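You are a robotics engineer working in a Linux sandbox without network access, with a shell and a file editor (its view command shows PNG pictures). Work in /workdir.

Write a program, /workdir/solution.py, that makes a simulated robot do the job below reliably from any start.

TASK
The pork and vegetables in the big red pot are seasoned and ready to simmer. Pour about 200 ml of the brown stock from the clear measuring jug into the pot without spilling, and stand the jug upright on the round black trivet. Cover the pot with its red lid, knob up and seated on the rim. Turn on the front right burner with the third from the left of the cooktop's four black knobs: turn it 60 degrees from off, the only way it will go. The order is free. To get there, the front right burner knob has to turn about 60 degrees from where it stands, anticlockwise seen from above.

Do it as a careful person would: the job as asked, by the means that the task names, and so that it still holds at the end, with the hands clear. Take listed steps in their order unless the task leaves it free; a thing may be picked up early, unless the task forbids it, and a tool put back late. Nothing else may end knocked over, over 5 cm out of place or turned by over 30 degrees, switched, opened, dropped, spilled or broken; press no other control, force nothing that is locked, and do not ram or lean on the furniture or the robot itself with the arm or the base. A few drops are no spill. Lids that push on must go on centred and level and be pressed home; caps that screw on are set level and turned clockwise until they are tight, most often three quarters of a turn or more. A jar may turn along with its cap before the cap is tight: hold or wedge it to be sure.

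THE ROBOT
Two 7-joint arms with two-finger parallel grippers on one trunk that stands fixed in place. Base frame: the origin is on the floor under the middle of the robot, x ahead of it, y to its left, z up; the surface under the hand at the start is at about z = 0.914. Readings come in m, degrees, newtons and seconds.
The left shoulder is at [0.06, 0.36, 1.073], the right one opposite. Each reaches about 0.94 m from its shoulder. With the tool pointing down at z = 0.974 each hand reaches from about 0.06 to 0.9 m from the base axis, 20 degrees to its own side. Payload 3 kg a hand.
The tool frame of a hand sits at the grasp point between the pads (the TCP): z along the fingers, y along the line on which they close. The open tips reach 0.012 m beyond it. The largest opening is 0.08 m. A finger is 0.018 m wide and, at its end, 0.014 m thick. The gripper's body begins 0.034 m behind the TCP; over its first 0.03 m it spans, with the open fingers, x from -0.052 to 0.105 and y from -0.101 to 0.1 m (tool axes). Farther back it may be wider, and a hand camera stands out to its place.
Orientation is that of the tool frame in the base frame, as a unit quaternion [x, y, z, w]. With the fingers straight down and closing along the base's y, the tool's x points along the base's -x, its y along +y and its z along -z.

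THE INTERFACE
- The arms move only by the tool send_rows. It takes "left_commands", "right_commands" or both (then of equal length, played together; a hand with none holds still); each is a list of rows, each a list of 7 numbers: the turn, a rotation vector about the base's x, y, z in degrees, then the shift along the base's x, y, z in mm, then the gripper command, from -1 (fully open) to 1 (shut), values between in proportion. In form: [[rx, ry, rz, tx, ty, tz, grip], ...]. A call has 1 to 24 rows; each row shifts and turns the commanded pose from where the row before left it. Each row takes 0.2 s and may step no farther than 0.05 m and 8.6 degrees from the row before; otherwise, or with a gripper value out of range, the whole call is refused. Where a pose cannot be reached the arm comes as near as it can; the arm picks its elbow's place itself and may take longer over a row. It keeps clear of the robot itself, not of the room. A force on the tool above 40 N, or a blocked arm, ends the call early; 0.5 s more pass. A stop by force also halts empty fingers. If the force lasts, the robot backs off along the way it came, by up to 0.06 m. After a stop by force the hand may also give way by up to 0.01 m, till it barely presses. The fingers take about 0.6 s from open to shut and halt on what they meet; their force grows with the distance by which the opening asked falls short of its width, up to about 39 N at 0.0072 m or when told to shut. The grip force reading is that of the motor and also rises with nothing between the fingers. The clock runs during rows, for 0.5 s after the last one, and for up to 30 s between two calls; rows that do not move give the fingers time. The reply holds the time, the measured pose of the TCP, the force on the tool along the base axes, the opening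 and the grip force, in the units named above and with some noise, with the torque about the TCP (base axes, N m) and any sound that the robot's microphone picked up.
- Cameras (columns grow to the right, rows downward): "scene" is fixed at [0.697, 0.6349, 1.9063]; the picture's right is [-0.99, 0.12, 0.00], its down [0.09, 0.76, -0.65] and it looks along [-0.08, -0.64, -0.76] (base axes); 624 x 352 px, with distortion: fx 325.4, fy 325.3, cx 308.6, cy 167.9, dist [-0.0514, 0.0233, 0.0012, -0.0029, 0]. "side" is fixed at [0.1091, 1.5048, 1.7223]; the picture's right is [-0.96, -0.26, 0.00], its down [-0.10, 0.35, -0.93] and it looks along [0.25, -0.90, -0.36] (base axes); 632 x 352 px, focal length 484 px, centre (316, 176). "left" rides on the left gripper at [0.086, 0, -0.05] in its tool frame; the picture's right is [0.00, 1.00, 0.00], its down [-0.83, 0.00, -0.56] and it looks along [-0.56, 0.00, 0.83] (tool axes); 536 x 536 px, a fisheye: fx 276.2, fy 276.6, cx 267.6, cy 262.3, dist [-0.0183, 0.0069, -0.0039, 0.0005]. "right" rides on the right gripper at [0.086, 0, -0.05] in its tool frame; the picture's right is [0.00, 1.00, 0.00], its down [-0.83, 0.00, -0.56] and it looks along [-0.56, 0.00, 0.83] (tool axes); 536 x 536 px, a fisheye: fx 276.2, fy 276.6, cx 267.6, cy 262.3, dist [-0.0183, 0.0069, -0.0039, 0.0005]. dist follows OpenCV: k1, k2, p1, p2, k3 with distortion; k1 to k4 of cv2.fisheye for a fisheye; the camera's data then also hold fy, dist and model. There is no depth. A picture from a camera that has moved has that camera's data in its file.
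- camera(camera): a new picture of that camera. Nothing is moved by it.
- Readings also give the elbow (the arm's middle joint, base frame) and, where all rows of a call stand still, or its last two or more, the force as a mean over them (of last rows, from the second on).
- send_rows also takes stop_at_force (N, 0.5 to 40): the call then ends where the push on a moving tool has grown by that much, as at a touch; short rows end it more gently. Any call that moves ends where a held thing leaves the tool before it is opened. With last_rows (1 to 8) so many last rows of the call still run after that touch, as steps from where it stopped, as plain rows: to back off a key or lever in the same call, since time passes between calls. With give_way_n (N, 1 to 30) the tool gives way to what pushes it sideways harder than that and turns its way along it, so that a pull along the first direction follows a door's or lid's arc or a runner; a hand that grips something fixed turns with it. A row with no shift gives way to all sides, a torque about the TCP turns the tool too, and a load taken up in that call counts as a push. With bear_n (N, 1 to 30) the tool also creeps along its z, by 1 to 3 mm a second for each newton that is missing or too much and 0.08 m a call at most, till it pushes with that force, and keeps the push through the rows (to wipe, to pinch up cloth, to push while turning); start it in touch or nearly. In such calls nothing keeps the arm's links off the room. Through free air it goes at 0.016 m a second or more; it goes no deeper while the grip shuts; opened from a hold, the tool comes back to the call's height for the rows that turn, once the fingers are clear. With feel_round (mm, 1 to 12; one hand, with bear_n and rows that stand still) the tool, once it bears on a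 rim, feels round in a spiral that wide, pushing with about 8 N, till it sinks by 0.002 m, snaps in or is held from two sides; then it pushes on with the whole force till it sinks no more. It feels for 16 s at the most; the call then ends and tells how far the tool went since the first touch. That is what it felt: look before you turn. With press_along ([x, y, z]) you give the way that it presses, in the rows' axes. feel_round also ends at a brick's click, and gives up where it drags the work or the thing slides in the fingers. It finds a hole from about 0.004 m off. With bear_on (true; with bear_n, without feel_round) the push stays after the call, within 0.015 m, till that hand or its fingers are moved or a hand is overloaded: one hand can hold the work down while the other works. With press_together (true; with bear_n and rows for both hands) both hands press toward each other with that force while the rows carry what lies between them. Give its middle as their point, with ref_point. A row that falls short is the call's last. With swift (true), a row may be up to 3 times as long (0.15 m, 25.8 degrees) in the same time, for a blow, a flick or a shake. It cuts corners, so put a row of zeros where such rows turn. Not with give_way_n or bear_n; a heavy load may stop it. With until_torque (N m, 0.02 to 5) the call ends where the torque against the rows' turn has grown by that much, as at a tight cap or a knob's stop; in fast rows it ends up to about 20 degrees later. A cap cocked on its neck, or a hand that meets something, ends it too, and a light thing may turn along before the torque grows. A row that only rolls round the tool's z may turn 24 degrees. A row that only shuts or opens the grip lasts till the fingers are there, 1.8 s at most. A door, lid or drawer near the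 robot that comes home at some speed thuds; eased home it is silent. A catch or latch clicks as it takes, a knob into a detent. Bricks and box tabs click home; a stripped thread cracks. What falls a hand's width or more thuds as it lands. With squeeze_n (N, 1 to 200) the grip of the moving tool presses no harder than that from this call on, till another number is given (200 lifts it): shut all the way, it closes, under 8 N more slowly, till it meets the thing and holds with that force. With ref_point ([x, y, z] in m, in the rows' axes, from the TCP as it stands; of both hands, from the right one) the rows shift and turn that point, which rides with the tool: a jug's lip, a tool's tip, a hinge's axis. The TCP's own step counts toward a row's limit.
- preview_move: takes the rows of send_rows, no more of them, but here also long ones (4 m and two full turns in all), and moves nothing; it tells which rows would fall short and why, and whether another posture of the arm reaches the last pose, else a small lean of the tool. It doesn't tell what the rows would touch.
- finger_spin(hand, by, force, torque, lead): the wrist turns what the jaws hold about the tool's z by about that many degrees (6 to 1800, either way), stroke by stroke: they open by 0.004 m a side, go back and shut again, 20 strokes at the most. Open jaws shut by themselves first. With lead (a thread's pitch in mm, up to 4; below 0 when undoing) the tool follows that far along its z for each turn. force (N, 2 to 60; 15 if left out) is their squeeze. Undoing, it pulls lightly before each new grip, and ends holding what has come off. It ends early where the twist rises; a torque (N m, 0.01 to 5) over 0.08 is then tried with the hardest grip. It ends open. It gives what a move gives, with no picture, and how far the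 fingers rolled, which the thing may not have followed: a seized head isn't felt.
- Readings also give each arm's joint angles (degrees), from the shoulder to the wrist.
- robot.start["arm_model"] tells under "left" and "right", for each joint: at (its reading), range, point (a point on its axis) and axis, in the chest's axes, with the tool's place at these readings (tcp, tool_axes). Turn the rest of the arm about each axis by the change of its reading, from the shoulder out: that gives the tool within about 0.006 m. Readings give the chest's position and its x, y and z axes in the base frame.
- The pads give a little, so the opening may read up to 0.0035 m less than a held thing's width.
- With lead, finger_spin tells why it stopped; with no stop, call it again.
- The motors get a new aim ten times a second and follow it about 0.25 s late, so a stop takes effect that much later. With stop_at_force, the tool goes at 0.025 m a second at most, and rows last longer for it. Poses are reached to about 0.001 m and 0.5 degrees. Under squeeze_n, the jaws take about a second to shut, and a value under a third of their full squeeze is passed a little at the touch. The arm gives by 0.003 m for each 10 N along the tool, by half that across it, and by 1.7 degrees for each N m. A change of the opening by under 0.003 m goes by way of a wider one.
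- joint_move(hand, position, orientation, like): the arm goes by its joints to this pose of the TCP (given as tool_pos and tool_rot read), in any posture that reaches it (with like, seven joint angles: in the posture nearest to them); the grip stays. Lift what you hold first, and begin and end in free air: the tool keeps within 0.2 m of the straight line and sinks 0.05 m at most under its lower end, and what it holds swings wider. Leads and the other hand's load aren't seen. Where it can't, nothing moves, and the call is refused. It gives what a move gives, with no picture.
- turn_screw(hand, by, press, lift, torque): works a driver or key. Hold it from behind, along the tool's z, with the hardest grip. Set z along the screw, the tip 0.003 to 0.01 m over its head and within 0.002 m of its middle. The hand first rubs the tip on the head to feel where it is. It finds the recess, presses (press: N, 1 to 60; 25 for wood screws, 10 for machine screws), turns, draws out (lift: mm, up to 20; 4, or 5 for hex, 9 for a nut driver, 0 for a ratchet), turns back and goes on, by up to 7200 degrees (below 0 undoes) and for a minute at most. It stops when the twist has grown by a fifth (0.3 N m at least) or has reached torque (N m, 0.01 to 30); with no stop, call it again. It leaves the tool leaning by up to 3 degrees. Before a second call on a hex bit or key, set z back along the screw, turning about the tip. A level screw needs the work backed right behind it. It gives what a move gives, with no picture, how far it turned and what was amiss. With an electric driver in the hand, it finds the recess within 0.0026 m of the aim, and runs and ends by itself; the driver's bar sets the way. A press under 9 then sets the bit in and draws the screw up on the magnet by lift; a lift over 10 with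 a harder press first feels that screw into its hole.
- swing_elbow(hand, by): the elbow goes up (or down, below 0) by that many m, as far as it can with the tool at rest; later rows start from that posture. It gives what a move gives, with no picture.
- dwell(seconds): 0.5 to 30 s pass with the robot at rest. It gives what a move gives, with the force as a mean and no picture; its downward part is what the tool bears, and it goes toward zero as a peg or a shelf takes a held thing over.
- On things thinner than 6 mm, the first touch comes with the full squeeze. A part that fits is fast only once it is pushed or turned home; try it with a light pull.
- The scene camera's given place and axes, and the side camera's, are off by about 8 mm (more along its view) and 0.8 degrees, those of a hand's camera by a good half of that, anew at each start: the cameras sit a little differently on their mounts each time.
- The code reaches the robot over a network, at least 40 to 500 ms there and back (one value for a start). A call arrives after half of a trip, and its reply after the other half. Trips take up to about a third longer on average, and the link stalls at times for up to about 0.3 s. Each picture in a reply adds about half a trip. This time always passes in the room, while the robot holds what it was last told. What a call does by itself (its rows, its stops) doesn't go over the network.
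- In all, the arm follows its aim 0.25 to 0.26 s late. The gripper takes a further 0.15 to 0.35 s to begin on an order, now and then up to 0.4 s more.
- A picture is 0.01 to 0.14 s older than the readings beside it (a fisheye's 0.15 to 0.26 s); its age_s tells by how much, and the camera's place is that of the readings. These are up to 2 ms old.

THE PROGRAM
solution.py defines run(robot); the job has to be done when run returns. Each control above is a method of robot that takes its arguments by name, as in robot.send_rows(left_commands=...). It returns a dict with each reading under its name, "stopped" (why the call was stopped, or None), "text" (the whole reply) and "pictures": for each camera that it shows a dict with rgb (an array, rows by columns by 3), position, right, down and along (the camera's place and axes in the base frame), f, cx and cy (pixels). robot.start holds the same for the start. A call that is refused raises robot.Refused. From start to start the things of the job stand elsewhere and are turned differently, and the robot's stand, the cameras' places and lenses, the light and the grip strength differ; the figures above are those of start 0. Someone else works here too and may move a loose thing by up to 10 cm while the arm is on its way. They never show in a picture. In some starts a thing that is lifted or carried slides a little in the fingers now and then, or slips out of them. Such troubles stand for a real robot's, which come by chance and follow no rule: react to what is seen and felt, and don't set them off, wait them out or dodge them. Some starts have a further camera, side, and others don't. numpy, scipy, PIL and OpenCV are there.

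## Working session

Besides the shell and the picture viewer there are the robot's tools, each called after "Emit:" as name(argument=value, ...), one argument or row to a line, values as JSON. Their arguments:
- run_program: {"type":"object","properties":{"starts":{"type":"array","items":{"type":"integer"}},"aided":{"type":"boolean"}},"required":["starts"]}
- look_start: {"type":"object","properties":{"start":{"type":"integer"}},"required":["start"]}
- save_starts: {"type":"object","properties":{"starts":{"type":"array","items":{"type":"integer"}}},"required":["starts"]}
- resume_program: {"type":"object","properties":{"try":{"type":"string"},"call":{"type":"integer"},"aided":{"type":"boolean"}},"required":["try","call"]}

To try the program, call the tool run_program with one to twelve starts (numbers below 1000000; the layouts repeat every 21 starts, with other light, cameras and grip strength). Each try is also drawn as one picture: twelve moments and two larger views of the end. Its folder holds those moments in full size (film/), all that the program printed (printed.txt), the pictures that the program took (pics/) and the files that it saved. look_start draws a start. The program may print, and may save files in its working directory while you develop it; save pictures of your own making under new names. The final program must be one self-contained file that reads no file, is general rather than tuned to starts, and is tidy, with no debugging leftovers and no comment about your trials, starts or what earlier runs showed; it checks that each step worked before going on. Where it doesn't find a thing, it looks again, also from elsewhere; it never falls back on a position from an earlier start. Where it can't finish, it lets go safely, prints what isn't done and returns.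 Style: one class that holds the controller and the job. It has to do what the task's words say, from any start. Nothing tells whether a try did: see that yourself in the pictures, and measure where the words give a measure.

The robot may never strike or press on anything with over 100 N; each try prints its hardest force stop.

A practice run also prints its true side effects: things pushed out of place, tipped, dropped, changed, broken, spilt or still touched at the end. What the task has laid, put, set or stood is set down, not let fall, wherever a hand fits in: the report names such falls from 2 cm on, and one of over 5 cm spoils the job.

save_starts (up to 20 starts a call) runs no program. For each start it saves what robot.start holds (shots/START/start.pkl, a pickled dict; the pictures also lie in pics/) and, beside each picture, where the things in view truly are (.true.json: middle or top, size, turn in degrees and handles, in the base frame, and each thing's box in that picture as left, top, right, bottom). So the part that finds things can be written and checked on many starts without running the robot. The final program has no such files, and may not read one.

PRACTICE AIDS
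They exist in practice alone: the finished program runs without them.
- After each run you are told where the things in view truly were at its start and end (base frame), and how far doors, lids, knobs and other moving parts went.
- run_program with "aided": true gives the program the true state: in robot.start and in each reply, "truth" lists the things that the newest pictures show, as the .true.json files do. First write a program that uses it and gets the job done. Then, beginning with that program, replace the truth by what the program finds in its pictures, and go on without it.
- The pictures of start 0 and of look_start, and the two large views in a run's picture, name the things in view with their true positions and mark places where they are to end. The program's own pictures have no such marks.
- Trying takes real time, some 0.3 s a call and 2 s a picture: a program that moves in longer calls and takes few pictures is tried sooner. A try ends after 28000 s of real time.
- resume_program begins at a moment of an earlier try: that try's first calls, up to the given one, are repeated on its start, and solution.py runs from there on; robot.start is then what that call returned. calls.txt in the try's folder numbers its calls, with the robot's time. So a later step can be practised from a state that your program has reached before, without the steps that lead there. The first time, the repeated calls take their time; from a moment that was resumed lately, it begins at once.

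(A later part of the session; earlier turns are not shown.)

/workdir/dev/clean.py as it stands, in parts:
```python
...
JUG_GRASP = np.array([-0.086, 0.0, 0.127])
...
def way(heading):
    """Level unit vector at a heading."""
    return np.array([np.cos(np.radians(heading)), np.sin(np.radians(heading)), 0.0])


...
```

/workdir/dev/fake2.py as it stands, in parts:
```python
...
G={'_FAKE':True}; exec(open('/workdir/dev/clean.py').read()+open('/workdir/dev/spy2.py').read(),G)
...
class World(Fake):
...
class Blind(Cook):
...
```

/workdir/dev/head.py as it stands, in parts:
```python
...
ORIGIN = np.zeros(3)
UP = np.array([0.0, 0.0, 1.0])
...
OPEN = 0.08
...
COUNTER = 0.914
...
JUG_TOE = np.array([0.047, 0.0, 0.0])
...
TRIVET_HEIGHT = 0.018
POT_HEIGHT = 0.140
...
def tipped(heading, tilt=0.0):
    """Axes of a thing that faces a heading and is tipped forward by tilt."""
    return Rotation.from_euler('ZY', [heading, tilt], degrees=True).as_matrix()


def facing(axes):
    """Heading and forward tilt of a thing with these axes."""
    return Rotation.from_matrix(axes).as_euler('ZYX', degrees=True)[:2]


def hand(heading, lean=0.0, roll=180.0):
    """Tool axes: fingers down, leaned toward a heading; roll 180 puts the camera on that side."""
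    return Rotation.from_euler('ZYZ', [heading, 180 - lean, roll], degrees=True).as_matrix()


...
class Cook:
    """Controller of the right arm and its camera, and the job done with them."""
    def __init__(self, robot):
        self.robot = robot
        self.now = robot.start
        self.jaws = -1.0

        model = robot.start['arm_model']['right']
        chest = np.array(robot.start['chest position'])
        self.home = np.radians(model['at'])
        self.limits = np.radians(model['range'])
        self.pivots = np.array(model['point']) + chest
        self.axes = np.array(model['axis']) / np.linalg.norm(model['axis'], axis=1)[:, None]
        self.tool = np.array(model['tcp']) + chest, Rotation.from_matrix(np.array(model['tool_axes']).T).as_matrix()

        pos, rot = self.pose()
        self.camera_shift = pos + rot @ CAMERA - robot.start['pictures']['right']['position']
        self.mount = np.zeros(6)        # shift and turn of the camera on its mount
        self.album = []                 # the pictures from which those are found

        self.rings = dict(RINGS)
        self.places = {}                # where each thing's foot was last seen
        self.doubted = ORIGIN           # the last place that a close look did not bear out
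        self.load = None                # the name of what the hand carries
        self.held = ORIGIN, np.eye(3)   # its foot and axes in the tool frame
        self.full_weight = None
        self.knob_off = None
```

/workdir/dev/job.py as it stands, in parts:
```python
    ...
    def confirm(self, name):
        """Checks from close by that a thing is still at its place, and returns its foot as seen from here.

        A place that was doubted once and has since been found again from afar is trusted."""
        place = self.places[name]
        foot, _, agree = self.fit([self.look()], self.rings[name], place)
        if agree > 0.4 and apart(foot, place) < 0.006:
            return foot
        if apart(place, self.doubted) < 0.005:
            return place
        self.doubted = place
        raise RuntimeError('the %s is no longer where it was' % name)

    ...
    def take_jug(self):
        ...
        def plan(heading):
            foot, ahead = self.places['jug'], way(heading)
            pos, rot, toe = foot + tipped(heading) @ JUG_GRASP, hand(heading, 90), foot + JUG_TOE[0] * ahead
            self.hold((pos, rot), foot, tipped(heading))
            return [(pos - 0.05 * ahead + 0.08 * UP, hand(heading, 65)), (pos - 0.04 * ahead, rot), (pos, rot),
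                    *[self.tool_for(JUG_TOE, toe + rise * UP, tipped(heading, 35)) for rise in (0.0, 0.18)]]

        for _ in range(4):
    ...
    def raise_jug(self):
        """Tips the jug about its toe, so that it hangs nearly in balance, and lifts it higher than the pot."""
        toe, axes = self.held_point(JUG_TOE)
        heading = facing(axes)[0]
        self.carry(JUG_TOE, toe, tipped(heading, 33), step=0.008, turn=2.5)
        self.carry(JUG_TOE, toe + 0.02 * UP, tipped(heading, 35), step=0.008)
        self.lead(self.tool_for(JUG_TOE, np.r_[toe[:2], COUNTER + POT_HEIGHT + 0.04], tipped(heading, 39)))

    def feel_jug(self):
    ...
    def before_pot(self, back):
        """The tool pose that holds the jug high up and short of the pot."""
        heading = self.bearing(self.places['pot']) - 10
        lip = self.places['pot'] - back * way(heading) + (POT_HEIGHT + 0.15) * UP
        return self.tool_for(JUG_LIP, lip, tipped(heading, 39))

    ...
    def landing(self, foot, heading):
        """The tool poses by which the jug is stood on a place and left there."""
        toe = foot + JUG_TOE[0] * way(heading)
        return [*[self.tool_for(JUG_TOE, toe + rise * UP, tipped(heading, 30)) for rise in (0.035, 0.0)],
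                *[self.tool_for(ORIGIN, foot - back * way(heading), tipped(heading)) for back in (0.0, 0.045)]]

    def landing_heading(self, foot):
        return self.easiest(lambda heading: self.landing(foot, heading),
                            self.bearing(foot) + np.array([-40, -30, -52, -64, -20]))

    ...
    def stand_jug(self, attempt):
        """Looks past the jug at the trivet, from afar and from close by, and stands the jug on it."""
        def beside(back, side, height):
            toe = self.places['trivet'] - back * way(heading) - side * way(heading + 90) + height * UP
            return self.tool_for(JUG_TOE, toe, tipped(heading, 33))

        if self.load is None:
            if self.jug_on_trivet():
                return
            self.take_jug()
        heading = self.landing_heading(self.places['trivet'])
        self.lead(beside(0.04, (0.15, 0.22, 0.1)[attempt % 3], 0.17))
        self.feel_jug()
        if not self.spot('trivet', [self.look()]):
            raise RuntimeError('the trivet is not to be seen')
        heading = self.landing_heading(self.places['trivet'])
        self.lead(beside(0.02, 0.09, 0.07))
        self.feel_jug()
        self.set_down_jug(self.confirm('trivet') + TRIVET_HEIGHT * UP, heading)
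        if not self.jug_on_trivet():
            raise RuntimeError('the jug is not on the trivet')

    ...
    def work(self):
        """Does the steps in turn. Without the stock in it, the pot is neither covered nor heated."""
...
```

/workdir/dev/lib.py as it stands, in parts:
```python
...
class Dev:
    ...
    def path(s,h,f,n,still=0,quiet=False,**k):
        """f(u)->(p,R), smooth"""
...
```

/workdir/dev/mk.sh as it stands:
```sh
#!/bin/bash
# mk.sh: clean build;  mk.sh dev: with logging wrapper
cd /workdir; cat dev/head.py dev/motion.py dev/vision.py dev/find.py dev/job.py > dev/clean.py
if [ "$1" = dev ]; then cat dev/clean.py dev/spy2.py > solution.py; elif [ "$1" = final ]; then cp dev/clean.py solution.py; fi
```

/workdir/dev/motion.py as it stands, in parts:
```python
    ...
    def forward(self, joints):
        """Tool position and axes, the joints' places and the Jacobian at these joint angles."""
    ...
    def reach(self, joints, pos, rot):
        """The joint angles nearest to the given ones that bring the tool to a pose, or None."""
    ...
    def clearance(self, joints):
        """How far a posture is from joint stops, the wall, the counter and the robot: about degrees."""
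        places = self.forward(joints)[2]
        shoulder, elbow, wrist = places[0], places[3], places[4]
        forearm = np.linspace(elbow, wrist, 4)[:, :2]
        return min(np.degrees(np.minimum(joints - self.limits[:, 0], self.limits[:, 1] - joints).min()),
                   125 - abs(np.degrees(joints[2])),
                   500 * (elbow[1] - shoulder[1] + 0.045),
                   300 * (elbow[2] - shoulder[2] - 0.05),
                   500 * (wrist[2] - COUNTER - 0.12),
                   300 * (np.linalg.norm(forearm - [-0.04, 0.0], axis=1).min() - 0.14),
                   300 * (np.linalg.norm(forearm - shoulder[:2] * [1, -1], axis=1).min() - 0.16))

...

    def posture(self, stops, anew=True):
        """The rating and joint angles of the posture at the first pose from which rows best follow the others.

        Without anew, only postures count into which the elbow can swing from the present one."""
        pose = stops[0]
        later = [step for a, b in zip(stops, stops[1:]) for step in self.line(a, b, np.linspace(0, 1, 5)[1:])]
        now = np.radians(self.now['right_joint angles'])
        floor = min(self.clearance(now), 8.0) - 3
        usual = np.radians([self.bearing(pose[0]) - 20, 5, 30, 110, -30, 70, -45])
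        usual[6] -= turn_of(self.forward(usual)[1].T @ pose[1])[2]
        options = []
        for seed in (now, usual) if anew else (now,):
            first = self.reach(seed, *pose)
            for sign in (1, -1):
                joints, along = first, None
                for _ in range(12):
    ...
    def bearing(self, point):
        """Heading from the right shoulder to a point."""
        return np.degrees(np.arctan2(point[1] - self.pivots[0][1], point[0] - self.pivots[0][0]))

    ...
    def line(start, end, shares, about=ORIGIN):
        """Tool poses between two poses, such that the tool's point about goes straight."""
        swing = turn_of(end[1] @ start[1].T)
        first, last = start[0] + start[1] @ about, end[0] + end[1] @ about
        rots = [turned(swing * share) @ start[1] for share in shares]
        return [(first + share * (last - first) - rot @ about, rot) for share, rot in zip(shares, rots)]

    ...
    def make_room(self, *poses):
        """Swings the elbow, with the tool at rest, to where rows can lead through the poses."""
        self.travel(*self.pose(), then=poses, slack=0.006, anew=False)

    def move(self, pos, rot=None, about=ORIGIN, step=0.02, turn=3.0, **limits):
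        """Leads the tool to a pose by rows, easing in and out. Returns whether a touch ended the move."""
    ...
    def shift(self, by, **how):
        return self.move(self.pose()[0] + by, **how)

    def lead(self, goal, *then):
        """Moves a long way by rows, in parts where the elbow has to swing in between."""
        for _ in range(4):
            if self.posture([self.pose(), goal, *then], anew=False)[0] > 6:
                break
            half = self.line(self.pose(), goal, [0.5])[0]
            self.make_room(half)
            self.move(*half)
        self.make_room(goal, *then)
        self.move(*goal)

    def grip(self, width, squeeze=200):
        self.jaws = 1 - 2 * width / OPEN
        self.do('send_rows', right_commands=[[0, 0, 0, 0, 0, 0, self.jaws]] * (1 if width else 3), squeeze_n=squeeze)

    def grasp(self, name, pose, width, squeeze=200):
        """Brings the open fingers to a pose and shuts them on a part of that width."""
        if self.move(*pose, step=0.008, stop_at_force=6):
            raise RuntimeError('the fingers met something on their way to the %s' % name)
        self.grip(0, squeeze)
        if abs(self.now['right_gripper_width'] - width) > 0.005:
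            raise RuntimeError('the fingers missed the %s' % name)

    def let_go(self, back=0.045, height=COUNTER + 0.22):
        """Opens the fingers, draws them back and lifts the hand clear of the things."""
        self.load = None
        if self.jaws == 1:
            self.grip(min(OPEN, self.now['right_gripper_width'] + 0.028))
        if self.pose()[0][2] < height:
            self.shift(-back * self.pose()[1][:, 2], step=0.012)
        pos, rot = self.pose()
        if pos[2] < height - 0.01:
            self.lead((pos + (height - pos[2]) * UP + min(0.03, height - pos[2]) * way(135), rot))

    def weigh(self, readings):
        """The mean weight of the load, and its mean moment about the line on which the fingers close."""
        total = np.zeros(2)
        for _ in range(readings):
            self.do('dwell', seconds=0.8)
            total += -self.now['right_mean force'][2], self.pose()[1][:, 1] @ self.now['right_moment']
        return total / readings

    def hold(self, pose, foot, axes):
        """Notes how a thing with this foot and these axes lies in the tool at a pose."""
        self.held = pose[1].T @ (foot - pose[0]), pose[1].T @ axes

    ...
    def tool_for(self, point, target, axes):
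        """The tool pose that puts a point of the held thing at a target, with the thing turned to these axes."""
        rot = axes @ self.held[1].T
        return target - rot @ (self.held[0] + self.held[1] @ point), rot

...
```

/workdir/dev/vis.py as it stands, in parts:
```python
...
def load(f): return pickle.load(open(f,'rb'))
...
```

```bash
cd /workdir; python dev/fake2.py 0 0 0 >/dev/null; grep -n -B14 -m1 Trouble /tmp/fake.log | cut -c1-190; (timeout 500 python dev/fake2.py 0.1 0.05 $(seq 21 41) > /tmp/f1 & timeout 500 python dev/fake2.py 0.1 0.05 $(seq 42 62) > /tmp/f2; wait); cat /tmp/f1 /tmp/f2 | cut -c1-260 | sed 's/Trouble: the//g; s/is no longer where it was/gone/g'
```

```text
128-#110 179.7    2+0 dwel 0.4819 0.1359 1.1629 F [0, 0, 0] M [-2.59936558e-02  1.20978148e-01 -1.31687903e-05] mF [0, 0, np.float64(-4.072132530098548)] g 0 w 0.022 q [-42  -6  93 118 -65  
129-#111 181.2    2+0 dwel 0.4819 0.1359 1.1629 F [0, 0, 0] M [-2.59936558e-02  1.20978148e-01 -1.31687903e-05] mF [0, 0, np.float64(-4.072132530098548)] g 0 w 0.022 q [-42  -6  93 118 -65  
130-#112 182.7    2+0 dwel 0.4819 0.1359 1.1629 F [0, 0, 0] M [-2.59936558e-02  1.20978148e-01 -1.31687903e-05] mF [0, 0, np.float64(-4.072132530098548)] g 0 w 0.022 q [-42  -6  93 118 -65  
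131-#113 184.2    2+0 dwel 0.4819 0.1359 1.1629 F [0, 0, 0] M [-2.59936558e-02  1.20978148e-01 -1.31687903e-05] mF [0, 0, np.float64(-4.072132530098548)] g 0 w 0.022 q [-42  -6  93 118 -65  
132-#114 185.7    2+0 dwel 0.4819 0.1359 1.1629 F [0, 0, 0] M [-2.59936558e-02  1.20978148e-01 -1.31687903e-05] mF [0, 0, np.float64(-4.072132530098548)] g 0 w 0.022 q [-42  -6  93 118 -65  
133-#115 187.2    2+0 dwel 0.4819 0.1359 1.1629 F [0, 0, 0] M [-2.59936558e-02  1.20978148e-01 -1.31687903e-05] mF [0, 0, np.float64(-4.072132530098548)] g 0 w 0.022 q [-42  -6  93 118 -65  
134->> confirm ['trivet']
135-#116 188.4    2+0 dwel 0.4819 0.1359 1.1629 F [0, 0, 0] M [-2.59936558e-02  1.20978148e-01 -1.31687903e-05] mF [0, 0, np.float64(-4.072132530098548)] g 0 w 0.022 q [-42  -6  93 118 -65  
136->> set_down_jug []
137-#117 189.9    2+0 join 0.4818 0.1358 1.1630 F [0, 0, 0] M [-2.60095449e-02  1.21018053e-01 -8.18915228e-06] mF [0, 0, np.float64(-4.072132530098548)] g 0 w 0.022 q [-40 -19  87 120 -48  
138-#118 191.3    2+0 send 0.5008 0.1860 1.1531 F [0, 0, 0] M [-2.80247488e-02  1.30473836e-01 -1.81994883e-05] mF [0, 0, np.float64(-4.072132530098548)] g 0 w 0.022 q [ -60  -25  107  111  
139-#119 192.5    2+0 send 0.5101 0.2110 1.1483 F [0, 0, 0] M [-2.90643665e-02  1.35257715e-01 -1.03503944e-05] mF [0, 0, np.float64(-4.072132530098548)] g 0 w 0.022 q [ -67  -29  112  106  
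140-#120 193.7    3+0 send 0.5148 0.2235 1.1459 F [0, 0, 0] M [-2.95840626e-02  1.37647476e-01 -6.18825067e-06] mF [0, 0, np.float64(-4.072132530098548)] g 0 w 0.022 q [ -70  -31  115  103  
141-#121 194.9    3+0 send 0.5170 0.2297 1.1446 F [0, 0, 0] M [-2.98450359e-02  1.38844657e-01 -3.50845221e-06] mF [0, 0, np.float64(-4.072132530098548)] g 0 w 0.022 q [ -71  -32  116  102  
142:Trouble: the arm has no room at [0.52 0.23 1.14].
21 OK t296 c176 cpu4 m 13.3 elb -0.372 err 0.000198 post 0.161 left 0.32 hand 0.0306 
22 OK t295 c176 cpu7 m 17.3 elb -0.378 err 0.0002 post 0.13 left 0.202 hand 0.0738 ['!!!! moved jug']
23 OK t301 c179 cpu4 m 14 elb -0.375 err 0.000199 post 0.195 left 0.252 hand 0.089 ['!!!! moved jug']
24 OK t298 c177 cpu4 m 12.1 elb -0.38 err 0.0002 post 0.129 left 0.282 hand 0.0944 ['!!!! moved jug']
25 FAIL t252 c160 cpu6 m 11.9 elb -0.362 err 0.0162 post 0.218 left 0.344 hand 0.0742 ['!!!! moved jug', 'Trouble: it is not clear how the jug stands.', ' arm has no room at [0.59 0.37 1.15].', ' arm has no room at [0.59 0.36 1.17].', '
26 OK t289 c174 cpu4 m 21 elb -0.377 err 0.000199 post 0.142 left 0.284 hand 0.0928 ['!!!! moved jug']
27 OK t300 c177 cpu5 m 22.4 elb -0.375 err 0.000197 post 0.154 left 0.254 hand 0.0517 ['!!!! moved jug', '!!!! moved lid']
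28 FAIL t260 c160 cpu4 m 22.6 elb -0.36 err 0.000195 post 0.136 left 0.339 hand 0.12 [' arm finds no way to [ 0.53 -0.38  1.17].', ' arm finds no way to [ 0.53 -0.38  1.17].', ' arm finds no way to [ 0.53 -0.38  1.17].', 'Tr
29 OK t299 c176 cpu5 m 12.2 elb -0.379 err 0.0002 post 0.13 left 0.275 hand 0.0928 ['!!!! moved jug']
30 OK t311 c186 cpu8 m 12.2 elb -0.379 err 0.0002 post 0.137 left 0.215 hand 0.0869 ['!!!! moved jug', '!!!! moved lid', ' lid gone.']
31 OK t311 c185 cpu4 m 35.4 elb -0.371 err 0.000195 post 0.177 left 0.267 hand 0.0638 ['!!!! moved jug', 'Trouble: it is not clear how the jug stands.']
32 OK t337 c200 cpu4 m 18.6 elb -0.372 err 0.00346 post 0.184 left 0.277 hand 0.0927 ['!!!! moved jug', 'Trouble: it is not clear how the jug stands.', '!!!! moved lid', ' lid gone.']
33 OK t325 c192 cpu11 m 9.73 elb -0.417 err 0.000199 post 0.138 left 0.201 hand 0.0722 ['!!!! moved jug', ' jug gone.']
34 OK t296 c176 cpu5 m 27.4 elb -0.383 err 0.000198 post 0.18 left 0.209 hand 0.0778 
35 OK t307 c183 cpu8 m 17.9 elb -0.377 err 0.000192 post 0.141 left 0.213 hand 0.0759 ['!!!! moved jug', 'Trouble: it is not clear how the jug stands.']
36 OK t305 c179 cpu3 m 19.4 elb -0.361 err 0.00539 post 0.197 left 0.282 hand 0.0778 ['!!!! moved jug']
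37 OK t307 c187 cpu4 m 18.1 elb -0.372 err 0.000199 post 0.173 left 0.237 hand 0.0928 ['!!!! moved jug', 'Trouble: it is not clear how the jug stands.']
38 OK t311 c189 cpu9 m 14.4 elb -0.386 err 0.000199 post 0.102 left 0.3 hand 0.0746 ['!!!! moved lid', '!!!! moved jug', 'Trouble: it is not clear how the jug stands.']
39 OK t311 c184 cpu7 m 17.9 elb -0.375 err 0.0002 post 0.145 left 0.274 hand 0.0923 ['!!!! moved lid', ' lid gone.']
40 FAIL t298 c183 cpu6 m 6.76 elb -0.364 err 0.000199 post 0.191 left 0.384 hand 0.0855 ['!!!! moved lid', '!!!! moved jug', 'Trouble: it is not clear how the jug stands.', ' arm finds no way to [ 0.72 -0.25  1.15].', ' arm finds no way
41 OK t286 c173 cpu5 m 28.3 elb -0.371 err 0.000197 post 0.207 left 0.255 hand 0.0733 
42 OK t300 c182 cpu4 m 18 elb -0.371 err 0.000197 post 0.219 left 0.317 hand 0.0306 ['!!!! moved jug', 'Trouble: it is not clear how the jug stands.']
43 OK t291 c177 cpu4 m 13 elb -0.371 err 0.000191 post 0.156 left 0.202 hand 0.0723 ['!!!! moved jug']
44 OK t301 c178 cpu4 m 21.1 elb -0.371 err 0.000196 post 0.182 left 0.204 hand 0.089 ['!!!! moved jug']
45 OK t286 c173 cpu3 m 14.8 elb -0.381 err 0.000198 post 0.187 left 0.319 hand 0.0943 ['!!!! moved jug', ' jug gone.', '!!!! moved lid']
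46 OK t299 c180 cpu5 m 19.6 elb -0.36 err 0.0051 post 0.126 left 0.301 hand 0.0742 
47 OK t300 c179 cpu4 m 25.8 elb -0.37 err 0.0002 post 0.154 left 0.252 hand 0.0917 ['!!!! moved lid', '!!!! moved jug']
48 FAIL t142 c93 cpu14 m 12 elb -0.407 err 0.000197 post 0.104 left 0.204 hand 0.0517 ['!!!! moved jug', 'Trouble: it is not clear how the jug stands.', ' arm has no room at [0.42 0.01 1.28].', ' arm has no room at [0.42 0.01 1.28].', '
49 OK t324 c195 cpu8 m 9.86 elb -0.378 err 0.000194 post 0.124 left 0.267 hand 0.0909 ['!!!! moved jug', 'Trouble: it is not clear how the jug stands.']
50 OK t298 c178 cpu5 m 25.8 elb -0.37 err 0.0002 post 0.13 left 0.292 hand 0.0922 ['!!!! moved jug']
51 OK t307 c183 cpu4 m 11.5 elb -0.376 err 0.000196 post 0.183 left 0.262 hand 0.0878 ['!!!! moved jug', 'Trouble: it is not clear how the jug stands.', '!!!! moved lid']
52 OK t358 c217 cpu7 m 12.4 elb -0.377 err 0.000199 post 0.12 left 0.223 hand 0.0638 ['!!!! moved jug', ' arm has no room at [0.45 0.29 1.14].', '!!!! moved lid']
53 OK t312 c185 cpu5 m 20.6 elb -0.369 err 0.00351 post 0.188 left 0.26 hand 0.0927 ['!!!! moved jug', '!!!! moved lid', ' lid gone.']
54 FAIL t134 c86 cpu15 m 35.4 elb -0.373 err 0.000192 post 0.104 left 0.201 hand 0.095 ['!!!! moved jug', ' arm has no room at [0.42 0.02 1.28].', ' arm has no room at [0.42 0.02 1.28].', ' arm has no room at [0.42 0.02 1.28
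55 OK t315 c187 cpu4 m 25.7 elb -0.39 err 0.000199 post 0.189 left 0.216 hand 0.0778 ['!!!! moved jug', '!!!! moved lid', ' lid gone.']
56 OK t320 c197 cpu4 m 18.4 elb -0.376 err 0.000195 post 0.174 left 0.301 hand 0.0759 ['!!!! moved jug', 'Trouble: it is not clear how the jug stands.', '!!!! moved lid', ' lid gone.']
57 OK t296 c174 cpu3 m 20.6 elb -0.361 err 0.00539 post 0.228 left 0.31 hand 0.0778 ['!!!! moved lid']
58 OK t297 c174 cpu5 m 28.4 elb -0.37 err 0.000199 post 0.132 left 0.222 hand 0.0915 ['!!!! moved jug', '!!!! moved lid']
59 OK t326 c197 cpu6 m 18.6 elb -0.38 err 0.000198 post 0.134 left 0.257 hand 0.0739 ['!!!! moved jug']
60 OK t289 c171 cpu6 m 31.3 elb -0.375 err 0.000198 post 0.151 left 0.233 hand 0.0923 
61 FAIL t302 c187 cpu6 m 5.95 elb -0.368 err 0.000195 post 0.172 left 0.309 hand 0.0855 ['!!!! moved jug', 'Trouble: it is not clear how the jug stands.', ' arm finds no way to [ 0.73 -0.26  1.14].', ' arm finds no way to [ 0.72 -0.27  
62 OK t312 c186 cpu5 m 19.7 elb -0.375 err 0.000195 post 0.164 left 0.326 hand 0.0733 ['!!!! moved jug', '!!!! moved lid', ' lid gone.']
```

```bash
cd /workdir; for n in 28 40 48 25; do python dev/fake2.py 0.1 0.05 $n >/dev/null; echo "== $n"; grep -v dwel /tmp/fake.log | grep -B7 -m1 "Trouble: the arm" | sed -E 's/F \[.*w [0-9.]+//' | cut -c1-150; done; python - <<'E'
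import pickle,numpy as np
s=pickle.load(open('shots/0/start.pkl','rb')); print(np.array(s['arm_model']['right']['range']).T)
E
```

```text
== 28
#127 209.7    4+0 send 0.3321 0.1041 1.1340  q [ -30   19  113  141 -112   92  -49] elb -0.331   
#128 211.5    4+0 join 0.3771 0.1032 1.1587  q [-27  21 107 120 -78  86 -73] elb -0.332   
#129 213.2    4+0 join 0.4222 0.1024 1.1834  q [-30  28 102 106 -50  78 -95] elb -0.356   
>> cover_pot [0]
>> take_lid []
>> seek ['lid']
#131 215.4    4+0 send 0.4222 0.1024 1.1834  q [-30  28 102 106 -50  78 -95] elb -0.356   
Trouble: the arm finds no way to [ 0.53 -0.38  1.17].
== 40
#166 272.2    4+0 send 0.9500 -0.4500 1.1101  q [-153  -64  121   59   59   25 -189] elb -0.287  touch 
#167 273.2    4+0 send 0.9500 -0.4500 1.1101  q [-153  -64  121   59   59   25 -189] elb -0.287   
#168 275.4    4+0 send 0.8877 -0.4300 1.1559  q [-139  -51  117   81   59   22 -196] elb -0.238   
>> turn_on_burner [0]
#170 277.6    4+0 send 0.8877 -0.4300 1.1559  q [-139  -51  117   81   59   22 -196] elb -0.238   
#171 281.0    5+0 join 0.7967 -0.3339 1.1599  q [-120  -50   96   87   56   61  -86] elb -0.186   
#172 284.5    5+0 join 0.7059 -0.2379 1.1640  q [-117  -56   86   76   58  101   27] elb -0.165   
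Trouble: the arm finds no way to [ 0.72 -0.25  1.15].
== 48
>> confirm ['jug']
#57  91.0    8+0 send 0.3267 0.0712 1.0410  q [ 23  43  70 119 -94 137 -35] elb -0.195   
#58  92.4    8+0 send 0.3267 0.0712 1.0410  q [ 23  43  70 119 -94 137 -35] elb -0.195   
>> raise_jug []
#59  96.0    8+0 send 0.4041 0.0241 1.0930  q [-17  45 101 124 -87 115 -48] elb -0.345   
#60  97.4    8+0 send 0.4094 0.0208 1.1143  q [-20  45 104 122 -86 115 -51] elb -0.356   
#61 100.0    8+0 send 0.4202 0.0142 1.2764  q [-23  42 116 105 -83 122 -67] elb -0.363   
Trouble: the arm has no room at [0.42 0.01 1.28].
== 25
#121 200.6    3+0 send 0.5694 0.3168 1.1629  q [  33   44   42   66  -85   56 -101] elb -0.171   
>> feel_jug []
>> confirm ['trivet']
>> set_down_jug []
#131 215.1    4+0 join 0.5694 0.3168 1.1629  q [  38   41   32   66  -78   52 -101] elb -0.165   
#132 216.4    4+0 join 0.5694 0.3168 1.1629  q [  44   39   21   66  -71   49 -102] elb -0.158   
#133 217.8    4+0 send 0.5857 0.3677 1.1532  q [  52   58   21   37  -70   54 -112] elb -0.099   
Trouble: the arm has no room at [0.59 0.37 1.15].
[[-164.  -99. -164.    6. -164.  -33. -209.]
 [ 164.   99.  164.  174.  164.  179.  119.]]
```

```bash
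cd /workdir/dev; python - <<'E'
s=open('motion.py').read()
s=s.replace("125 - abs(np.degrees(joints[2])),","0.33 * (150 - abs(np.degrees(joints[2]))),")
s=s.replace('''        """Moves a long way by rows, in parts where the elbow has to swing in between."""
        for _ in range(4):
            if self.posture([self.pose(), goal, *then], anew=False)[0] > 6:
                break
            half = self.line(self.pose(), goal, [0.5])[0]
            self.make_room(half)
            self.move(*half)
        self.make_room(goal, *then)
        self.move(*goal)
''','''        """Moves a long way by rows; the elbow swings before it, and on the way if that leaves the arm more room."""
        def plan(share):
            halt = self.line(self.pose(), goal, [share])[0]
            rating, joints = self.posture([self.pose(), halt], anew=False)
            for pose in self.line(self.pose(), halt, (0.25, 0.5, 0.75, 1.0)):
                joints = None if joints is None else self.reach(joints, *pose)
            return min(rating, self.posture([halt, goal, *then], False, joints)[0]), halt

        direct = self.posture([self.pose(), goal, *then], anew=False)[0]
        if direct < 10:
            rating, halt = max(map(plan, (0.25, 0.5, 0.75)), key=lambda option: option[0])
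            if rating > direct + 2:
                self.make_room(halt)
                self.move(*halt)
            elif direct < 0:
                then = ()
        self.make_room(goal, *then)
        self.move(*goal)
''')
s=s.replace("def posture(self, stops, anew=True):","def posture(self, stops, anew=True, now=None):")
s=s.replace("""        now = np.radians(self.now['right_joint angles'])
        floor =""","""        now = np.radians(self.now['right_joint angles']) if now is None else now
        floor =""")
open('motion.py','w').write(s)
s=open('job.py').read()
s=s.replace("self.lead(beside(0.04, (0.15, 0.22, 0.1)[attempt % 3], 0.17))","""self.lead(beside(0.04, (0.15, 0.22, 0.1)[attempt % 3], 0.17), *self.landing(top(), heading))""")
s=s.replace("self.lead(beside(0.02, 0.09, 0.07))","self.lead(beside(0.02, 0.09, 0.07), *self.landing(top(), heading))")
s=s.replace("""        def beside(back, side, height):
            toe = self.places['trivet'] - back""","""        def top():
            return self.places['trivet'] + TRIVET_HEIGHT * UP

        def beside(back, side, height):
            toe = self.places['trivet'] - back""")
s=s.replace("self.landing_heading(self.places['trivet'])","self.landing_heading(top())")
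s=s.replace("[-40, -30, -52, -64, -20]","[-40, -30, -52, -64, -15, 0]")
open('job.py','w').write(s)
E
./mk.sh; cd ..; cat > dev/ft.sh <<'E'
#!/bin/bash
# ft.sh jitter chance from to
cd /workdir; m=$(( ($3+$4)/2 )); export OPENBLAS_NUM_THREADS=1
(python dev/fake2.py $1 $2 $(seq $3 $m) > /tmp/f1 2>&1 & python dev/fake2.py $1 $2 $(seq $((m+1)) $4) > /tmp/f2 2>&1; wait)
cat /tmp/f1 /tmp/f2 > /tmp/f; grep -c OK /tmp/f
awk '/ m /{if(!n++){m=99;e=0;p=9;l=9;h=9} if($7<m)m=$7; if($9<e)e=$9; if($11>r)r=$11; if($13<p)p=$13; if($15<l)l=$15; if($17<h)h=$17} END{print "m",m,"elb",e,"err",r,"post",p,"left",l,"hand",h}' /tmp/f
grep -E "FAIL|arm|Error|line " /tmp/f | sed -E "s/'!!!! moved [a-z]+',? ?//g; s/'Trouble: (it is not|the [a-z]+ is no longer)[^']*',? ?//g; s/Trouble: the arm//g" | cut -c1-220
E
chmod +x dev/ft.sh; dev/ft.sh 0 0 0 20; dev/ft.sh 0.1 0.05 21 62
```

```text
21
m 13.2 elb -0.382 err 0.00539 post 0.122 left 0.19 hand 0.0306
39
m 6.62 elb -0.417 err 0.0143 post 0.102 left 0.173 hand 0.0306
25 FAIL t248 c157 cpu17 m 13.9 elb -0.362 err 0.0143 post 0.218 left 0.344 hand 0.0742 [' has no room at [0.57 0.32 1.16].', ' has no room at [0.58 0.32 1.18].', ' has no room at [0.58 0.32 1.2 ].', ' has no room at [0.5
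48 FAIL t157 c103 cpu29 m 6.86 elb -0.407 err 0.000197 post 0.104 left 0.204 hand 0.0517 [' has no room at [0.42 0.01 1.28].', ' has no room at [0.42 0.01 1.28].', ' has no room at [0.42 0.01 1.28].', ' has no room at [0
54 FAIL t143 c91 cpu21 m 6.62 elb -0.398 err 0.000192 post 0.104 left 0.201 hand 0.095 [' has no room at [0.42 0.02 1.28].', ' has no room at [0.42 0.02 1.28].', ' has no room at [0.42 0.02 1.28].', ' has no room at [0.4
```

```bash
cd /workdir; cat > /tmp/d.py <<'E'
import sys; sys.path.insert(0,'dev'); sys.argv=['x']
from fake2 import *
for n in (25,48,54):
    w=World(n%21,0.1,n,0.05); c=Blind(G['_Spy'](w)); c.w=w; G['ATTEMPTS']=3
    class Stop(Exception): pass
    tr=Cook.travel
    def t(s,pos,rot,then=(),slack=0.025,anew=True):
        try: tr(s,pos,rot,then,slack,anew)
        except RuntimeError: raise Stop((pos,rot),then)
    Blind.travel=t
    try:
        with contextlib.redirect_stdout(io.StringIO()): c.work()
    except Stop as e:
        print(n,{k:v[0].round(2)[:2].tolist() for k,v in w.obj.items()},'jug heading %.0f'%facing(w.obj['jug'][1])[0]); a,then=e.args; q=np.radians(c.now['right_joint angles']); print(np.degrees(q).round(),round(c.clearance(q),1))
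        for b in then:
            for p in c.line(a,b,[.25,.5,.75,1]):
                q=c.reach(q,*p)
                if q is None: print('none',p[0].round(2)); break
                P=c.forward(q)[2]; print(p[0].round(2),np.degrees(q).round(),round(c.clearance(q),1),'elbow',P[3].round(2),'wrist',P[4].round(2))
            if q is None: break
            a=b
E
python /tmp/d.py
```

```text
25 {'jug': [0.57, 0.32], 'lid': [0.66, -0.39], 'trivet': [0.61, 0.42], 'pot': [0.95, -0.35], 'knob': [0.77, -0.23]} jug heading 15
[  33.   44.   42.   66.  -85.   56. -101.] 35.7
[0.58 0.34 1.16] [  38.   51.   41.   55.  -86.   58. -104.] 30.5 elbow [ 0.25 -0.14  1.22] wrist [0.42 0.21 1.25]
[0.59 0.37 1.15] [  46.   61.   40.   36.  -87.   59. -111.] 14.2 elbow [ 0.24 -0.1   1.17] wrist [0.42 0.24 1.23]
none [0.59 0.39 1.15]
48 {'jug': [0.41, 0.02], 'lid': [0.41, -0.38], 'trivet': [0.4, 0.32], 'pot': [0.85, -0.35], 'knob': [0.67, -0.23]} jug heading -31
[-30.  33. 116. 106. -76. 114. -69.] 11.1
[ 0.44 -0.04  1.28] [-43.  43. 127. 116. -81. 114. -74.] -14.3 elbow [ 0.24 -0.43  1.34] wrist [ 0.27 -0.05  1.43]
[ 0.46 -0.1   1.28] [-52.  53. 133. 124. -86. 113. -81.] -45.6 elbow [ 0.24 -0.5   1.31] wrist [ 0.29 -0.12  1.42]
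[ 0.48 -0.16  1.28] [-60.  63. 137. 130. -91. 110. -89.] -73.5 elbow [ 0.24 -0.55  1.27] wrist [ 0.3  -0.19  1.41]
[ 0.5  -0.22  1.29] [-67.  72. 139. 134. -95. 107. -99.] -96.5 elbow [ 0.22 -0.6   1.23] wrist [ 0.32 -0.26  1.41]
54 {'jug': [0.41, 0.03], 'lid': [0.4, -0.33], 'trivet': [0.52, 0.29], 'pot': [0.85, -0.35], 'knob': [0.67, -0.23]} jug heading -31
[-28.  34. 115. 105. -77. 115. -69.] 11.5
[ 0.44 -0.04  1.28] [-42.  43. 126. 115. -82. 114. -74.] -12.5 elbow [ 0.24 -0.43  1.34] wrist [ 0.28 -0.05  1.43]
[ 0.47 -0.1   1.28] [-51.  53. 132. 123. -87. 112. -81.] -44.3 elbow [ 0.24 -0.49  1.31] wrist [ 0.29 -0.12  1.42]
[ 0.49 -0.16  1.28] [-60.  63. 136. 129. -92. 109. -90.] -72.5 elbow [ 0.24 -0.55  1.27] wrist [ 0.31 -0.19  1.41]
[ 0.52 -0.22  1.29] [ -67.   72.  137.  132.  -96.  106. -100.] -95.5 elbow [ 0.22 -0.6   1.23] wrist [ 0.33 -0.26  1.4 ]
```

```bash
cd /workdir; cat >> /tmp/d.py <<'E'
        if n==48:
            a=e.args[0]; q=np.radians(c.now['right_joint angles']); along=None
            for i in range(16):
                free=np.linalg.svd(c.forward(q)[3])[2][-1]; along=free*(-np.sign(free[2]) if along is None else np.sign(free@along)); q=c.reach(q+0.25*along,*a)
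                r=q; out=[]
                for p in c.line(a,then[0],[.25,.5,.75,1]):
                    r=c.reach(r,*p); out.append((np.degrees(r[:3]).round().astype(int).tolist(),round(c.clearance(r))))
                print('SW',np.degrees(q).round().astype(int),round(c.clearance(q)),out)
E
python /tmp/d.py | grep SW
```

```text
SW [-23  41 116 105 -82 122 -68] 11 [([-37, 49, 126], -12), ([-47, 58, 133], -43), ([-55, 67, 137], -71), ([-63, 76, 139], -94)]
SW [-18  49 118 105 -89 129 -67] 11 [([-31, 55, 127], -8), ([-41, 63, 133], -39), ([-50, 72, 137], -67), ([-58, 80, 140], -90)]
SW [-12  56 120 105 -96 137 -67] 10 [([-25, 62, 128], -1), ([-35, 69, 133], -32), ([-45, 76, 138], -61), ([-53, 84, 141], -84)]
SW [  -7   64  123  106 -104  144  -69] 9 [([-19, 68, 129], 7), ([-30, 74, 135], -24), ([-39, 81, 139], -53), ([-48, 88, 142], -77)]
SW [  -3   70  125  107 -113  151  -72] 8 [([-14, 75, 131], 6), ([-25, 80, 136], -14), ([-34, 86, 140], -43), ([-43, 92, 143], -68)]
SW [   2   76  128  108 -122  156  -76] 7 [([-9, 80, 133], 6), ([-20, 84, 137], -3), ([-30, 90, 141], -33), ([-38, 96, 145], -58)]
SW [   5   81  130  109 -133  161  -82] 6 [([-5, 85, 135], 5), ([-15, 89, 139], 4), ([-25, 94, 143], -22), ([-34, 99, 146], -48)]
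SW [   9   85  132  110 -143  164  -88] 6 [([-1, 89, 136], 5), ([-11, 93, 140], -1), ([-20, 97, 144], -10), ([-29, 103, 148], -36)]
SW [  12   89  133  111 -154  166  -96] 4 [([2, 92, 137], -1), ([-7, 96, 141], -6), ([-16, 101, 145], -13), ([-24, 106, 149], -23)]
SW [  14   92  134  112 -165  167 -104] -1 [([5, 95, 137], -6), ([-3, 99, 142], -12), ([-11, 104, 146], -18), ([-19, 109, 151], -25)]
SW [  17   94  134  112 -177  168 -112] -13 [([8, 98, 138], -10), ([0, 102, 142], -16), ([-7, 107, 147], -23), ([-14, 112, 152], -30)]
SW [  19   97  135  112  172  168 -120] -9 [([11, 101, 138], -14), ([3, 105, 142], -20), ([-3, 109, 147], -27), ([-9, 114, 153], -34)]
SW [  22  100  136  112  161  167 -128] -13 [([14, 103, 139], -19), ([7, 107, 143], -24), ([1, 112, 148], -31), ([-4, 116, 154], -37)]
SW [  25  102  138  111  150  165 -136] -17 [([17, 106, 140], -23), ([11, 110, 144], -28), ([5, 114, 149], -34), ([1, 118, 156], -40)]
SW [  29  105  140  110  139  163 -143] -22 [([22, 109, 142], -27), ([15, 113, 146], -33), ([10, 117, 151], -38), ([7, 120, 158], -43)]
SW [  34  108  144  108  129  159 -149] -26 [([27, 112, 145], -32), ([21, 116, 149], -37), ([16, 119, 154], -42), ([13, 122, 161], -45)]
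```

```bash
cd /workdir/dev; python - <<'E'
s=open('job.py').read()
s=s.replace("""        self.lead(self.tool_for(JUG_TOE, np.r_[toe[:2], COUNTER + POT_HEIGHT + 0.04], tipped(heading, 39)))
""","""        toe[2] = COUNTER + POT_HEIGHT + 0.04
        self.lead(self.tool_for(JUG_TOE, toe, tipped(heading, 39)), self.before_pot(0.17))
""")
open('job.py','w').write(s)
E
./mk.sh; cd ..; dev/ft.sh 0 0 0 20; dev/ft.sh 0.1 0.05 21 104
```

```text
21
m 13.2 elb -0.381 err 0.00539 post 0.122 left 0.184 hand 0.0306
79
m 0 elb -0.417 err 0.0656 post 0.0405 left 0.0918 hand 0.0306
25 FAIL t248 c157 cpu22 m 13.9 elb -0.362 err 0.0143 post 0.218 left 0.344 hand 0.0742 [' has no room at [0.57 0.32 1.16].', ' has no room at [0.58 0.32 1.18].', ' has no room at [0.58 0.32 1.2 ].', ' has no room at [0.5
48 FAIL t156 c103 cpu27 m 6.83 elb -0.407 err 0.000197 post 0.104 left 0.204 hand 0.0517 [' has no room at [0.42 0.02 1.24].', ' has no room at [0.42 0.01 1.28].', ' has no room at [0.42 0.01 1.28].', ' has no room at [0
54 FAIL t142 c91 cpu28 m 6.6 elb -0.398 err 0.000192 post 0.104 left 0.201 hand 0.095 [' has no room at [0.42 0.02 1.24].', ' has no room at [0.42 0.02 1.28].', ' has no room at [0.42 0.02 1.28].', ' has no room at [0.42
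73 FAIL t93 c60 cpu9 m 0 elb -0.363 err 0.0656 post 0.0405 left 0.0918 hand 0.0638 [' has no room at [0.33 0.12 1.04].', ' has no room at [0.29 0.15 1.04].', ' has no room at [0.26 0.18 1.04].', ' has no room at [0.22 0.
75 OK t391 c240 cpu27 m 0.805 elb -0.406 err 0.000195 post 0.128 left 0.214 hand 0.0726 [' has no room at [0.42 0.03 1.19].', ' has no room at [0.43 0.02 1.19].']
90 FAIL t148 c95 cpu25 m 6.57 elb -0.395 err 0.000192 post 0.0923 left 0.204 hand 0.0517 [' has no room at [0.41 0.02 1.24].', ' has no room at [0.41 0.02 1.28].', ' has no room at [0.41 0.02 1.28].', ' has no room at [0
```

```bash
cd /workdir; cat > /tmp/e.py <<'E'
import sys; sys.path.insert(0,'dev'); sys.argv=['x']
from fake2 import *
w=World(0,0,0,0); c=Blind(G['_Spy'](w)); c.w=w; c.places={'pot':np.array([0.85,-0.35,COUNTER])}
for x,y in ((0.41,0.02),(0.40,0.09),(0.43,0.0),(0.45,0.02),(0.45,0.1),(0.40,-0.08),(0.40,-0.2),(0.5,0.0),(0.6,0.1)):
    foot=np.array([x,y,COUNTER]); out=[]
    for d in (-50,-65,-80,-95,-110):
        heading=c.bearing(foot)+d; ahead=way(heading); pos,rot,toe=foot+tipped(heading)@JUG_GRASP,hand(heading,90),foot+JUG_TOE[0]*ahead; c.hold((pos,rot),foot,tipped(heading))
        c.now=dict(c.now); c.now['right_joint angles']=[21,-11,28,119,-16,60,-114]
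        P=[(pos-0.05*ahead+0.08*UP,hand(heading,65)),(pos-0.04*ahead,rot),(pos,rot),c.tool_for(JUG_TOE,toe,tipped(heading,33)),c.tool_for(JUG_TOE,toe+0.02*UP,tipped(heading,35))]
        up=c.tool_for(JUG_TOE,toe+0.18*UP,tipped(heading,39)); sl=c.tool_for(JUG_TOE,toe+0.18*UP+0.1*way(c.bearing(foot)-30),tipped(heading,39))
        out.append('%d: %3.0f %3.0f %3.0f'%(d,c.posture(P+[up])[0],c.posture(P+[up,c.before_pot(0.17)])[0],c.posture(P+[sl,c.before_pot(0.17)])[0]))
    print(x,y,' | '.join(out))
E
python /tmp/e.py
```

```text
0.41 0.02 -50:  -7  -7  -7 | -65:  -3  -3  -3 | -80:  11  11  11 | -95:  -1  -1  -1 | -110:   1   1   1
0.4 0.09 -50:  -8  -8  -8 | -65:  -5  -5  -5 | -80:   3   3   3 | -95: -16 -16 -16 | -110: -17 -17 -17
0.43 0.0 -50:  -2  -2  -2 | -65:   2   1   2 | -80:  16  14  16 | -95:   6   6   6 | -110:  11  11  11
0.45 0.02 -50:   4   4   4 | -65:   6   6   6 | -80:  15  15  15 | -95:   6   6   6 | -110:  13  13  13
0.45 0.1 -50:   7   7   7 | -65:  16  12  12 | -80:   1   0   0 | -95:  -9  -9  -9 | -110: -50 -50 -50
0.4 -0.08 -50:  -0  -0  -0 | -65:  -6  -9  -6 | -80:   4   1   3 | -95:  19   9  19 | -110:  24   8  24
0.4 -0.2 -50:  -1  -1  -1 | -65:   4  -5  -1 | -80:  14  -3   5 | -95:  24   4  13 | -110:  24   8  19
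0.5 0.0 -50:  18  15  17 | -65:  19  19  19 | -80:  24  24  24 | -95:  22  22  22 | -110:  12   9  10
0.6 0.1 -50:  24  24  24 | -65:  24  24 -50 | -80:  24  24 -50 | -95: -50 -50 -50 | -110: -50 -50 -50
```

```bash
cd /workdir/dev; python - <<'E'
s=open('job.py').read()
a="""for rise in (0.0, 0.18)]]
"""
assert a in s
s=s.replace(a,"""for rise in (0.0, 0.18)],
                    self.before_pot(0.17)]
""")
open('job.py','w').write(s)
s=open('motion.py').read()
a=s[s.index("    def grasp("):s.index("    def weigh(")]
s=s.replace(a,'''    def grasp(self, name, pose, width, squeeze=200):
        """Brings the open fingers to a pose and shuts them on a part of that width."""
        self.engaged = True
        if self.move(*pose, step=0.008, stop_at_force=6):
            raise RuntimeError('the fingers met something on their way to the %s' % name)
        self.grip(0, squeeze)
        if abs(self.now['right_gripper_width'] - width) > 0.005:
            raise RuntimeError('the fingers missed the %s' % name)

    def let_go(self, back=0.045, height=COUNTER + 0.22):
        """Opens the fingers, draws them back and lifts the hand clear of the things."""
        self.load = None
        if self.jaws == 1:
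            self.grip(min(OPEN, self.now['right_gripper_width'] + 0.028))
        if self.engaged:
            self.engaged = False
            self.shift(-back * self.pose()[1][:, 2], step=0.012)
        pos, rot = self.pose()
        if pos[2] < height - 0.01:
            aside = 0.03 * way(135) if pos[0] > 0.55 else ORIGIN
            self.lead((np.r_[pos[:2], height] + aside, rot))

''')
open('motion.py','w').write(s)
s=open('head.py').read()
s=s.replace("""        self.load = None  ""","""        self.engaged = False            # whether the fingers are around something
        self.load = None  """)
open('head.py','w').write(s)
E
./mk.sh; cd ..; dev/ft.sh 0 0 0 20; dev/ft.sh 0.1 0.05 21 104
```

```text
20
m 13.2 elb -0.386 err 0.0002 post 0.123 left 0.206 hand 0.0306
8 FAIL t131 c87 cpu14 m 27 elb -0.386 err 0.000198 post 0.142 left 0.26 hand 0.128 [' has no room at [ 0.48 -0.08  1.28].', ' has no room at [ 0.48 -0.08  1.28].', ' has no room at [ 0.48 -0.08  1.28].', ' has no room at
83
m 0.738 elb -0.417 err 0.0144 post 0.0803 left 0.193 hand 0.0306
25 FAIL t245 c155 cpu25 m 13.8 elb -0.361 err 0.0144 post 0.234 left 0.344 hand 0.0742 [' has no room at [0.57 0.32 1.16].', ' has no room at [0.58 0.32 1.18].', ' has no room at [0.58 0.32 1.2 ].', ' has no room at [0.5
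75 OK t389 c239 cpu36 m 0.738 elb -0.406 err 0.000197 post 0.129 left 0.214 hand 0.0726 [' has no room at [0.42 0.03 1.19].', ' has no room at [0.43 0.02 1.19].']
```

```bash
cd /workdir; python dev/fake2.py 0 0 8 >/dev/null; grep -v dwel /tmp/fake.log | grep -B14 -m1 "Trouble: the arm" | sed -E 's/F \[.*w [0-9.]+//' | cut -c1-150; sed -i 's/for n in (25,48,54):/for n in (8,):/; s/World(n%21,0.1,n,0.05)/World(n%21,0,n,0)/; s/if n==48/if n==8/' /tmp/d.py; python /tmp/d.py
```

```text
#38  60.7    3+0 join 0.3262 -0.0266 1.1296  q [ 21 -38  39 147 -21  50 -98] elb -0.364   
#40  63.5    4+0 join 0.3454 0.0037 1.1253  q [ 11 -24  54 134 -38  67 -73] elb -0.310   
#41  64.9    4+0 join 0.3549 0.0189 1.1232  q [  3 -12  65 126 -47  81 -61] elb -0.287   
#42  66.7    4+0 join 0.3646 0.0342 1.1211  q [ -1  21  82 115 -67 113 -44] elb -0.280   
>> confirm ['jug']
#44  70.5    4+0 send 0.3719 0.0273 1.0411  q [ 24  35  59 116 -83 132 -33] elb -0.206   
>> confirm ['jug']
#46  73.7    4+0 send 0.4010 -0.0001 1.0410  q [ 19  32  59 121 -85 127 -34] elb -0.228   
#47  75.1    4+0 send 0.4010 -0.0001 1.0410  q [ 19  32  59 121 -85 127 -34] elb -0.228   
>> raise_jug []
#48  78.7    4+0 send 0.4670 -0.0622 1.0930  q [-44  17 105 127 -69  91 -52] elb -0.354   
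#49  80.1    4+0 send 0.4716 -0.0666 1.1144  q [-48  21 109 125 -70  94 -54] elb -0.373   
#50  81.6    4+0 join 0.4717 -0.0666 1.1145  q [-66  11 122 126 -63  85 -57] elb -0.347   
#51  84.2    4+0 send 0.4807 -0.0752 1.2763  q [-67  19 130 109 -63 101 -73] elb -0.385   
Trouble: the arm has no room at [ 0.48 -0.08  1.28].
8 {'jug': [0.47, -0.07], 'lid': [0.53, -0.44], 'trivet': [0.52, 0.21], 'pot': [0.9, -0.4], 'knob': [0.72, -0.28]} jug heading -43
[-67.  19. 130. 109. -63. 101. -73.] 6.7
[ 0.49 -0.09  1.28] [-68.  23. 131. 111. -66. 100. -74.] -0.8 elbow [ 0.15 -0.41  1.38] wrist [ 0.32 -0.06  1.43]
[ 0.5  -0.11  1.28] [-70.  27. 132. 114. -69. 100. -76.] -11.0 elbow [ 0.15 -0.43  1.38] wrist [ 0.33 -0.08  1.43]
[ 0.5  -0.12  1.28] [-71.  30. 133. 116. -71.  99. -78.] -20.8 elbow [ 0.15 -0.45  1.37] wrist [ 0.33 -0.1   1.42]
[ 0.51 -0.14  1.28] [-73.  34. 133. 118. -74.  98. -80.] -30.1 elbow [ 0.16 -0.47  1.37] wrist [ 0.34 -0.12  1.42]
SW [-57  24 124 108 -67 106 -71] 5 [([-59, 28, 126], -6), ([-61, 32, 128], -16), ([-64, 35, 129], -26), ([-66, 38, 130], -35)]
SW [-48  30 120 108 -72 112 -69] 0 [([-51, 34, 123], -10), ([-54, 37, 125], -20), ([-57, 40, 127], -29), ([-59, 43, 128], -39)]
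SW [-41  38 119 108 -78 119 -68] -3 [([-44, 40, 122], -13), ([-48, 43, 124], -22), ([-51, 46, 126], -31), ([-53, 49, 127], -40)]
SW [-34  45 119 107 -85 126 -66] -3 [([-38, 48, 122], -13), ([-41, 50, 124], -22), ([-44, 53, 126], -31), ([-47, 55, 127], -40)]
SW [-28  53 120 107 -91 134 -66] 0 [([-32, 55, 123], -10), ([-35, 57, 125], -19), ([-39, 59, 126], -29), ([-42, 61, 128], -38)]
SW [-23  61 123 107 -99 141 -67] 5 [([-27, 62, 125], -5), ([-30, 64, 126], -14), ([-33, 66, 128], -24), ([-37, 67, 129], -33)]
SW [ -18   68  125  108 -107  148  -69] 8 [([-21, 69, 127], 3), ([-25, 70, 128], -7), ([-28, 72, 130], -17), ([-32, 73, 131], -26)]
SW [ -13   74  128  109 -116  155  -72] 7 [([-17, 75, 129], 7), ([-20, 76, 130], 1), ([-24, 77, 131], -8), ([-27, 79, 133], -18)]
SW [  -9   79  130  110 -126  160  -77] 7 [([-12, 80, 131], 6), ([-16, 81, 132], 6), ([-19, 82, 133], 0), ([-23, 83, 134], -9)]
SW [  -5   84  132  111 -136  164  -84] 6 [([-9, 85, 133], 6), ([-12, 86, 134], 5), ([-15, 87, 135], 5), ([-19, 88, 136], 0)]
SW [  -2   87  133  113 -147  166  -91] 6 [([-5, 88, 134], 5), ([-9, 89, 135], 4), ([-12, 90, 136], 2), ([-15, 92, 137], 1)]
SW [   0   90  134  114 -158  168  -99] 1 [([-3, 91, 135], 0), ([-6, 93, 136], -2), ([-8, 94, 137], -3), ([-11, 95, 138], -5)]
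SW [   3   93  134  114 -169  169 -107] -5 [([0, 94, 135], -4), ([-3, 96, 137], -6), ([-5, 97, 138], -8), ([-8, 98, 139], -10)]
SW [   5   96  135  114  179  169 -115] -15 [([3, 97, 136], -15), ([0, 98, 137], -14), ([-2, 100, 138], -13), ([-5, 101, 139], -15)]
SW [   8   98  135  114  168  169 -123] -11 [([5, 99, 136], -13), ([3, 101, 137], -15), ([1, 102, 139], -17), ([-2, 104, 140], -19)]
SW [  10  100  136  114  157  168 -131] -15 [([8, 102, 137], -17), ([6, 103, 138], -19), ([4, 105, 140], -21), ([2, 106, 141], -23)]
```

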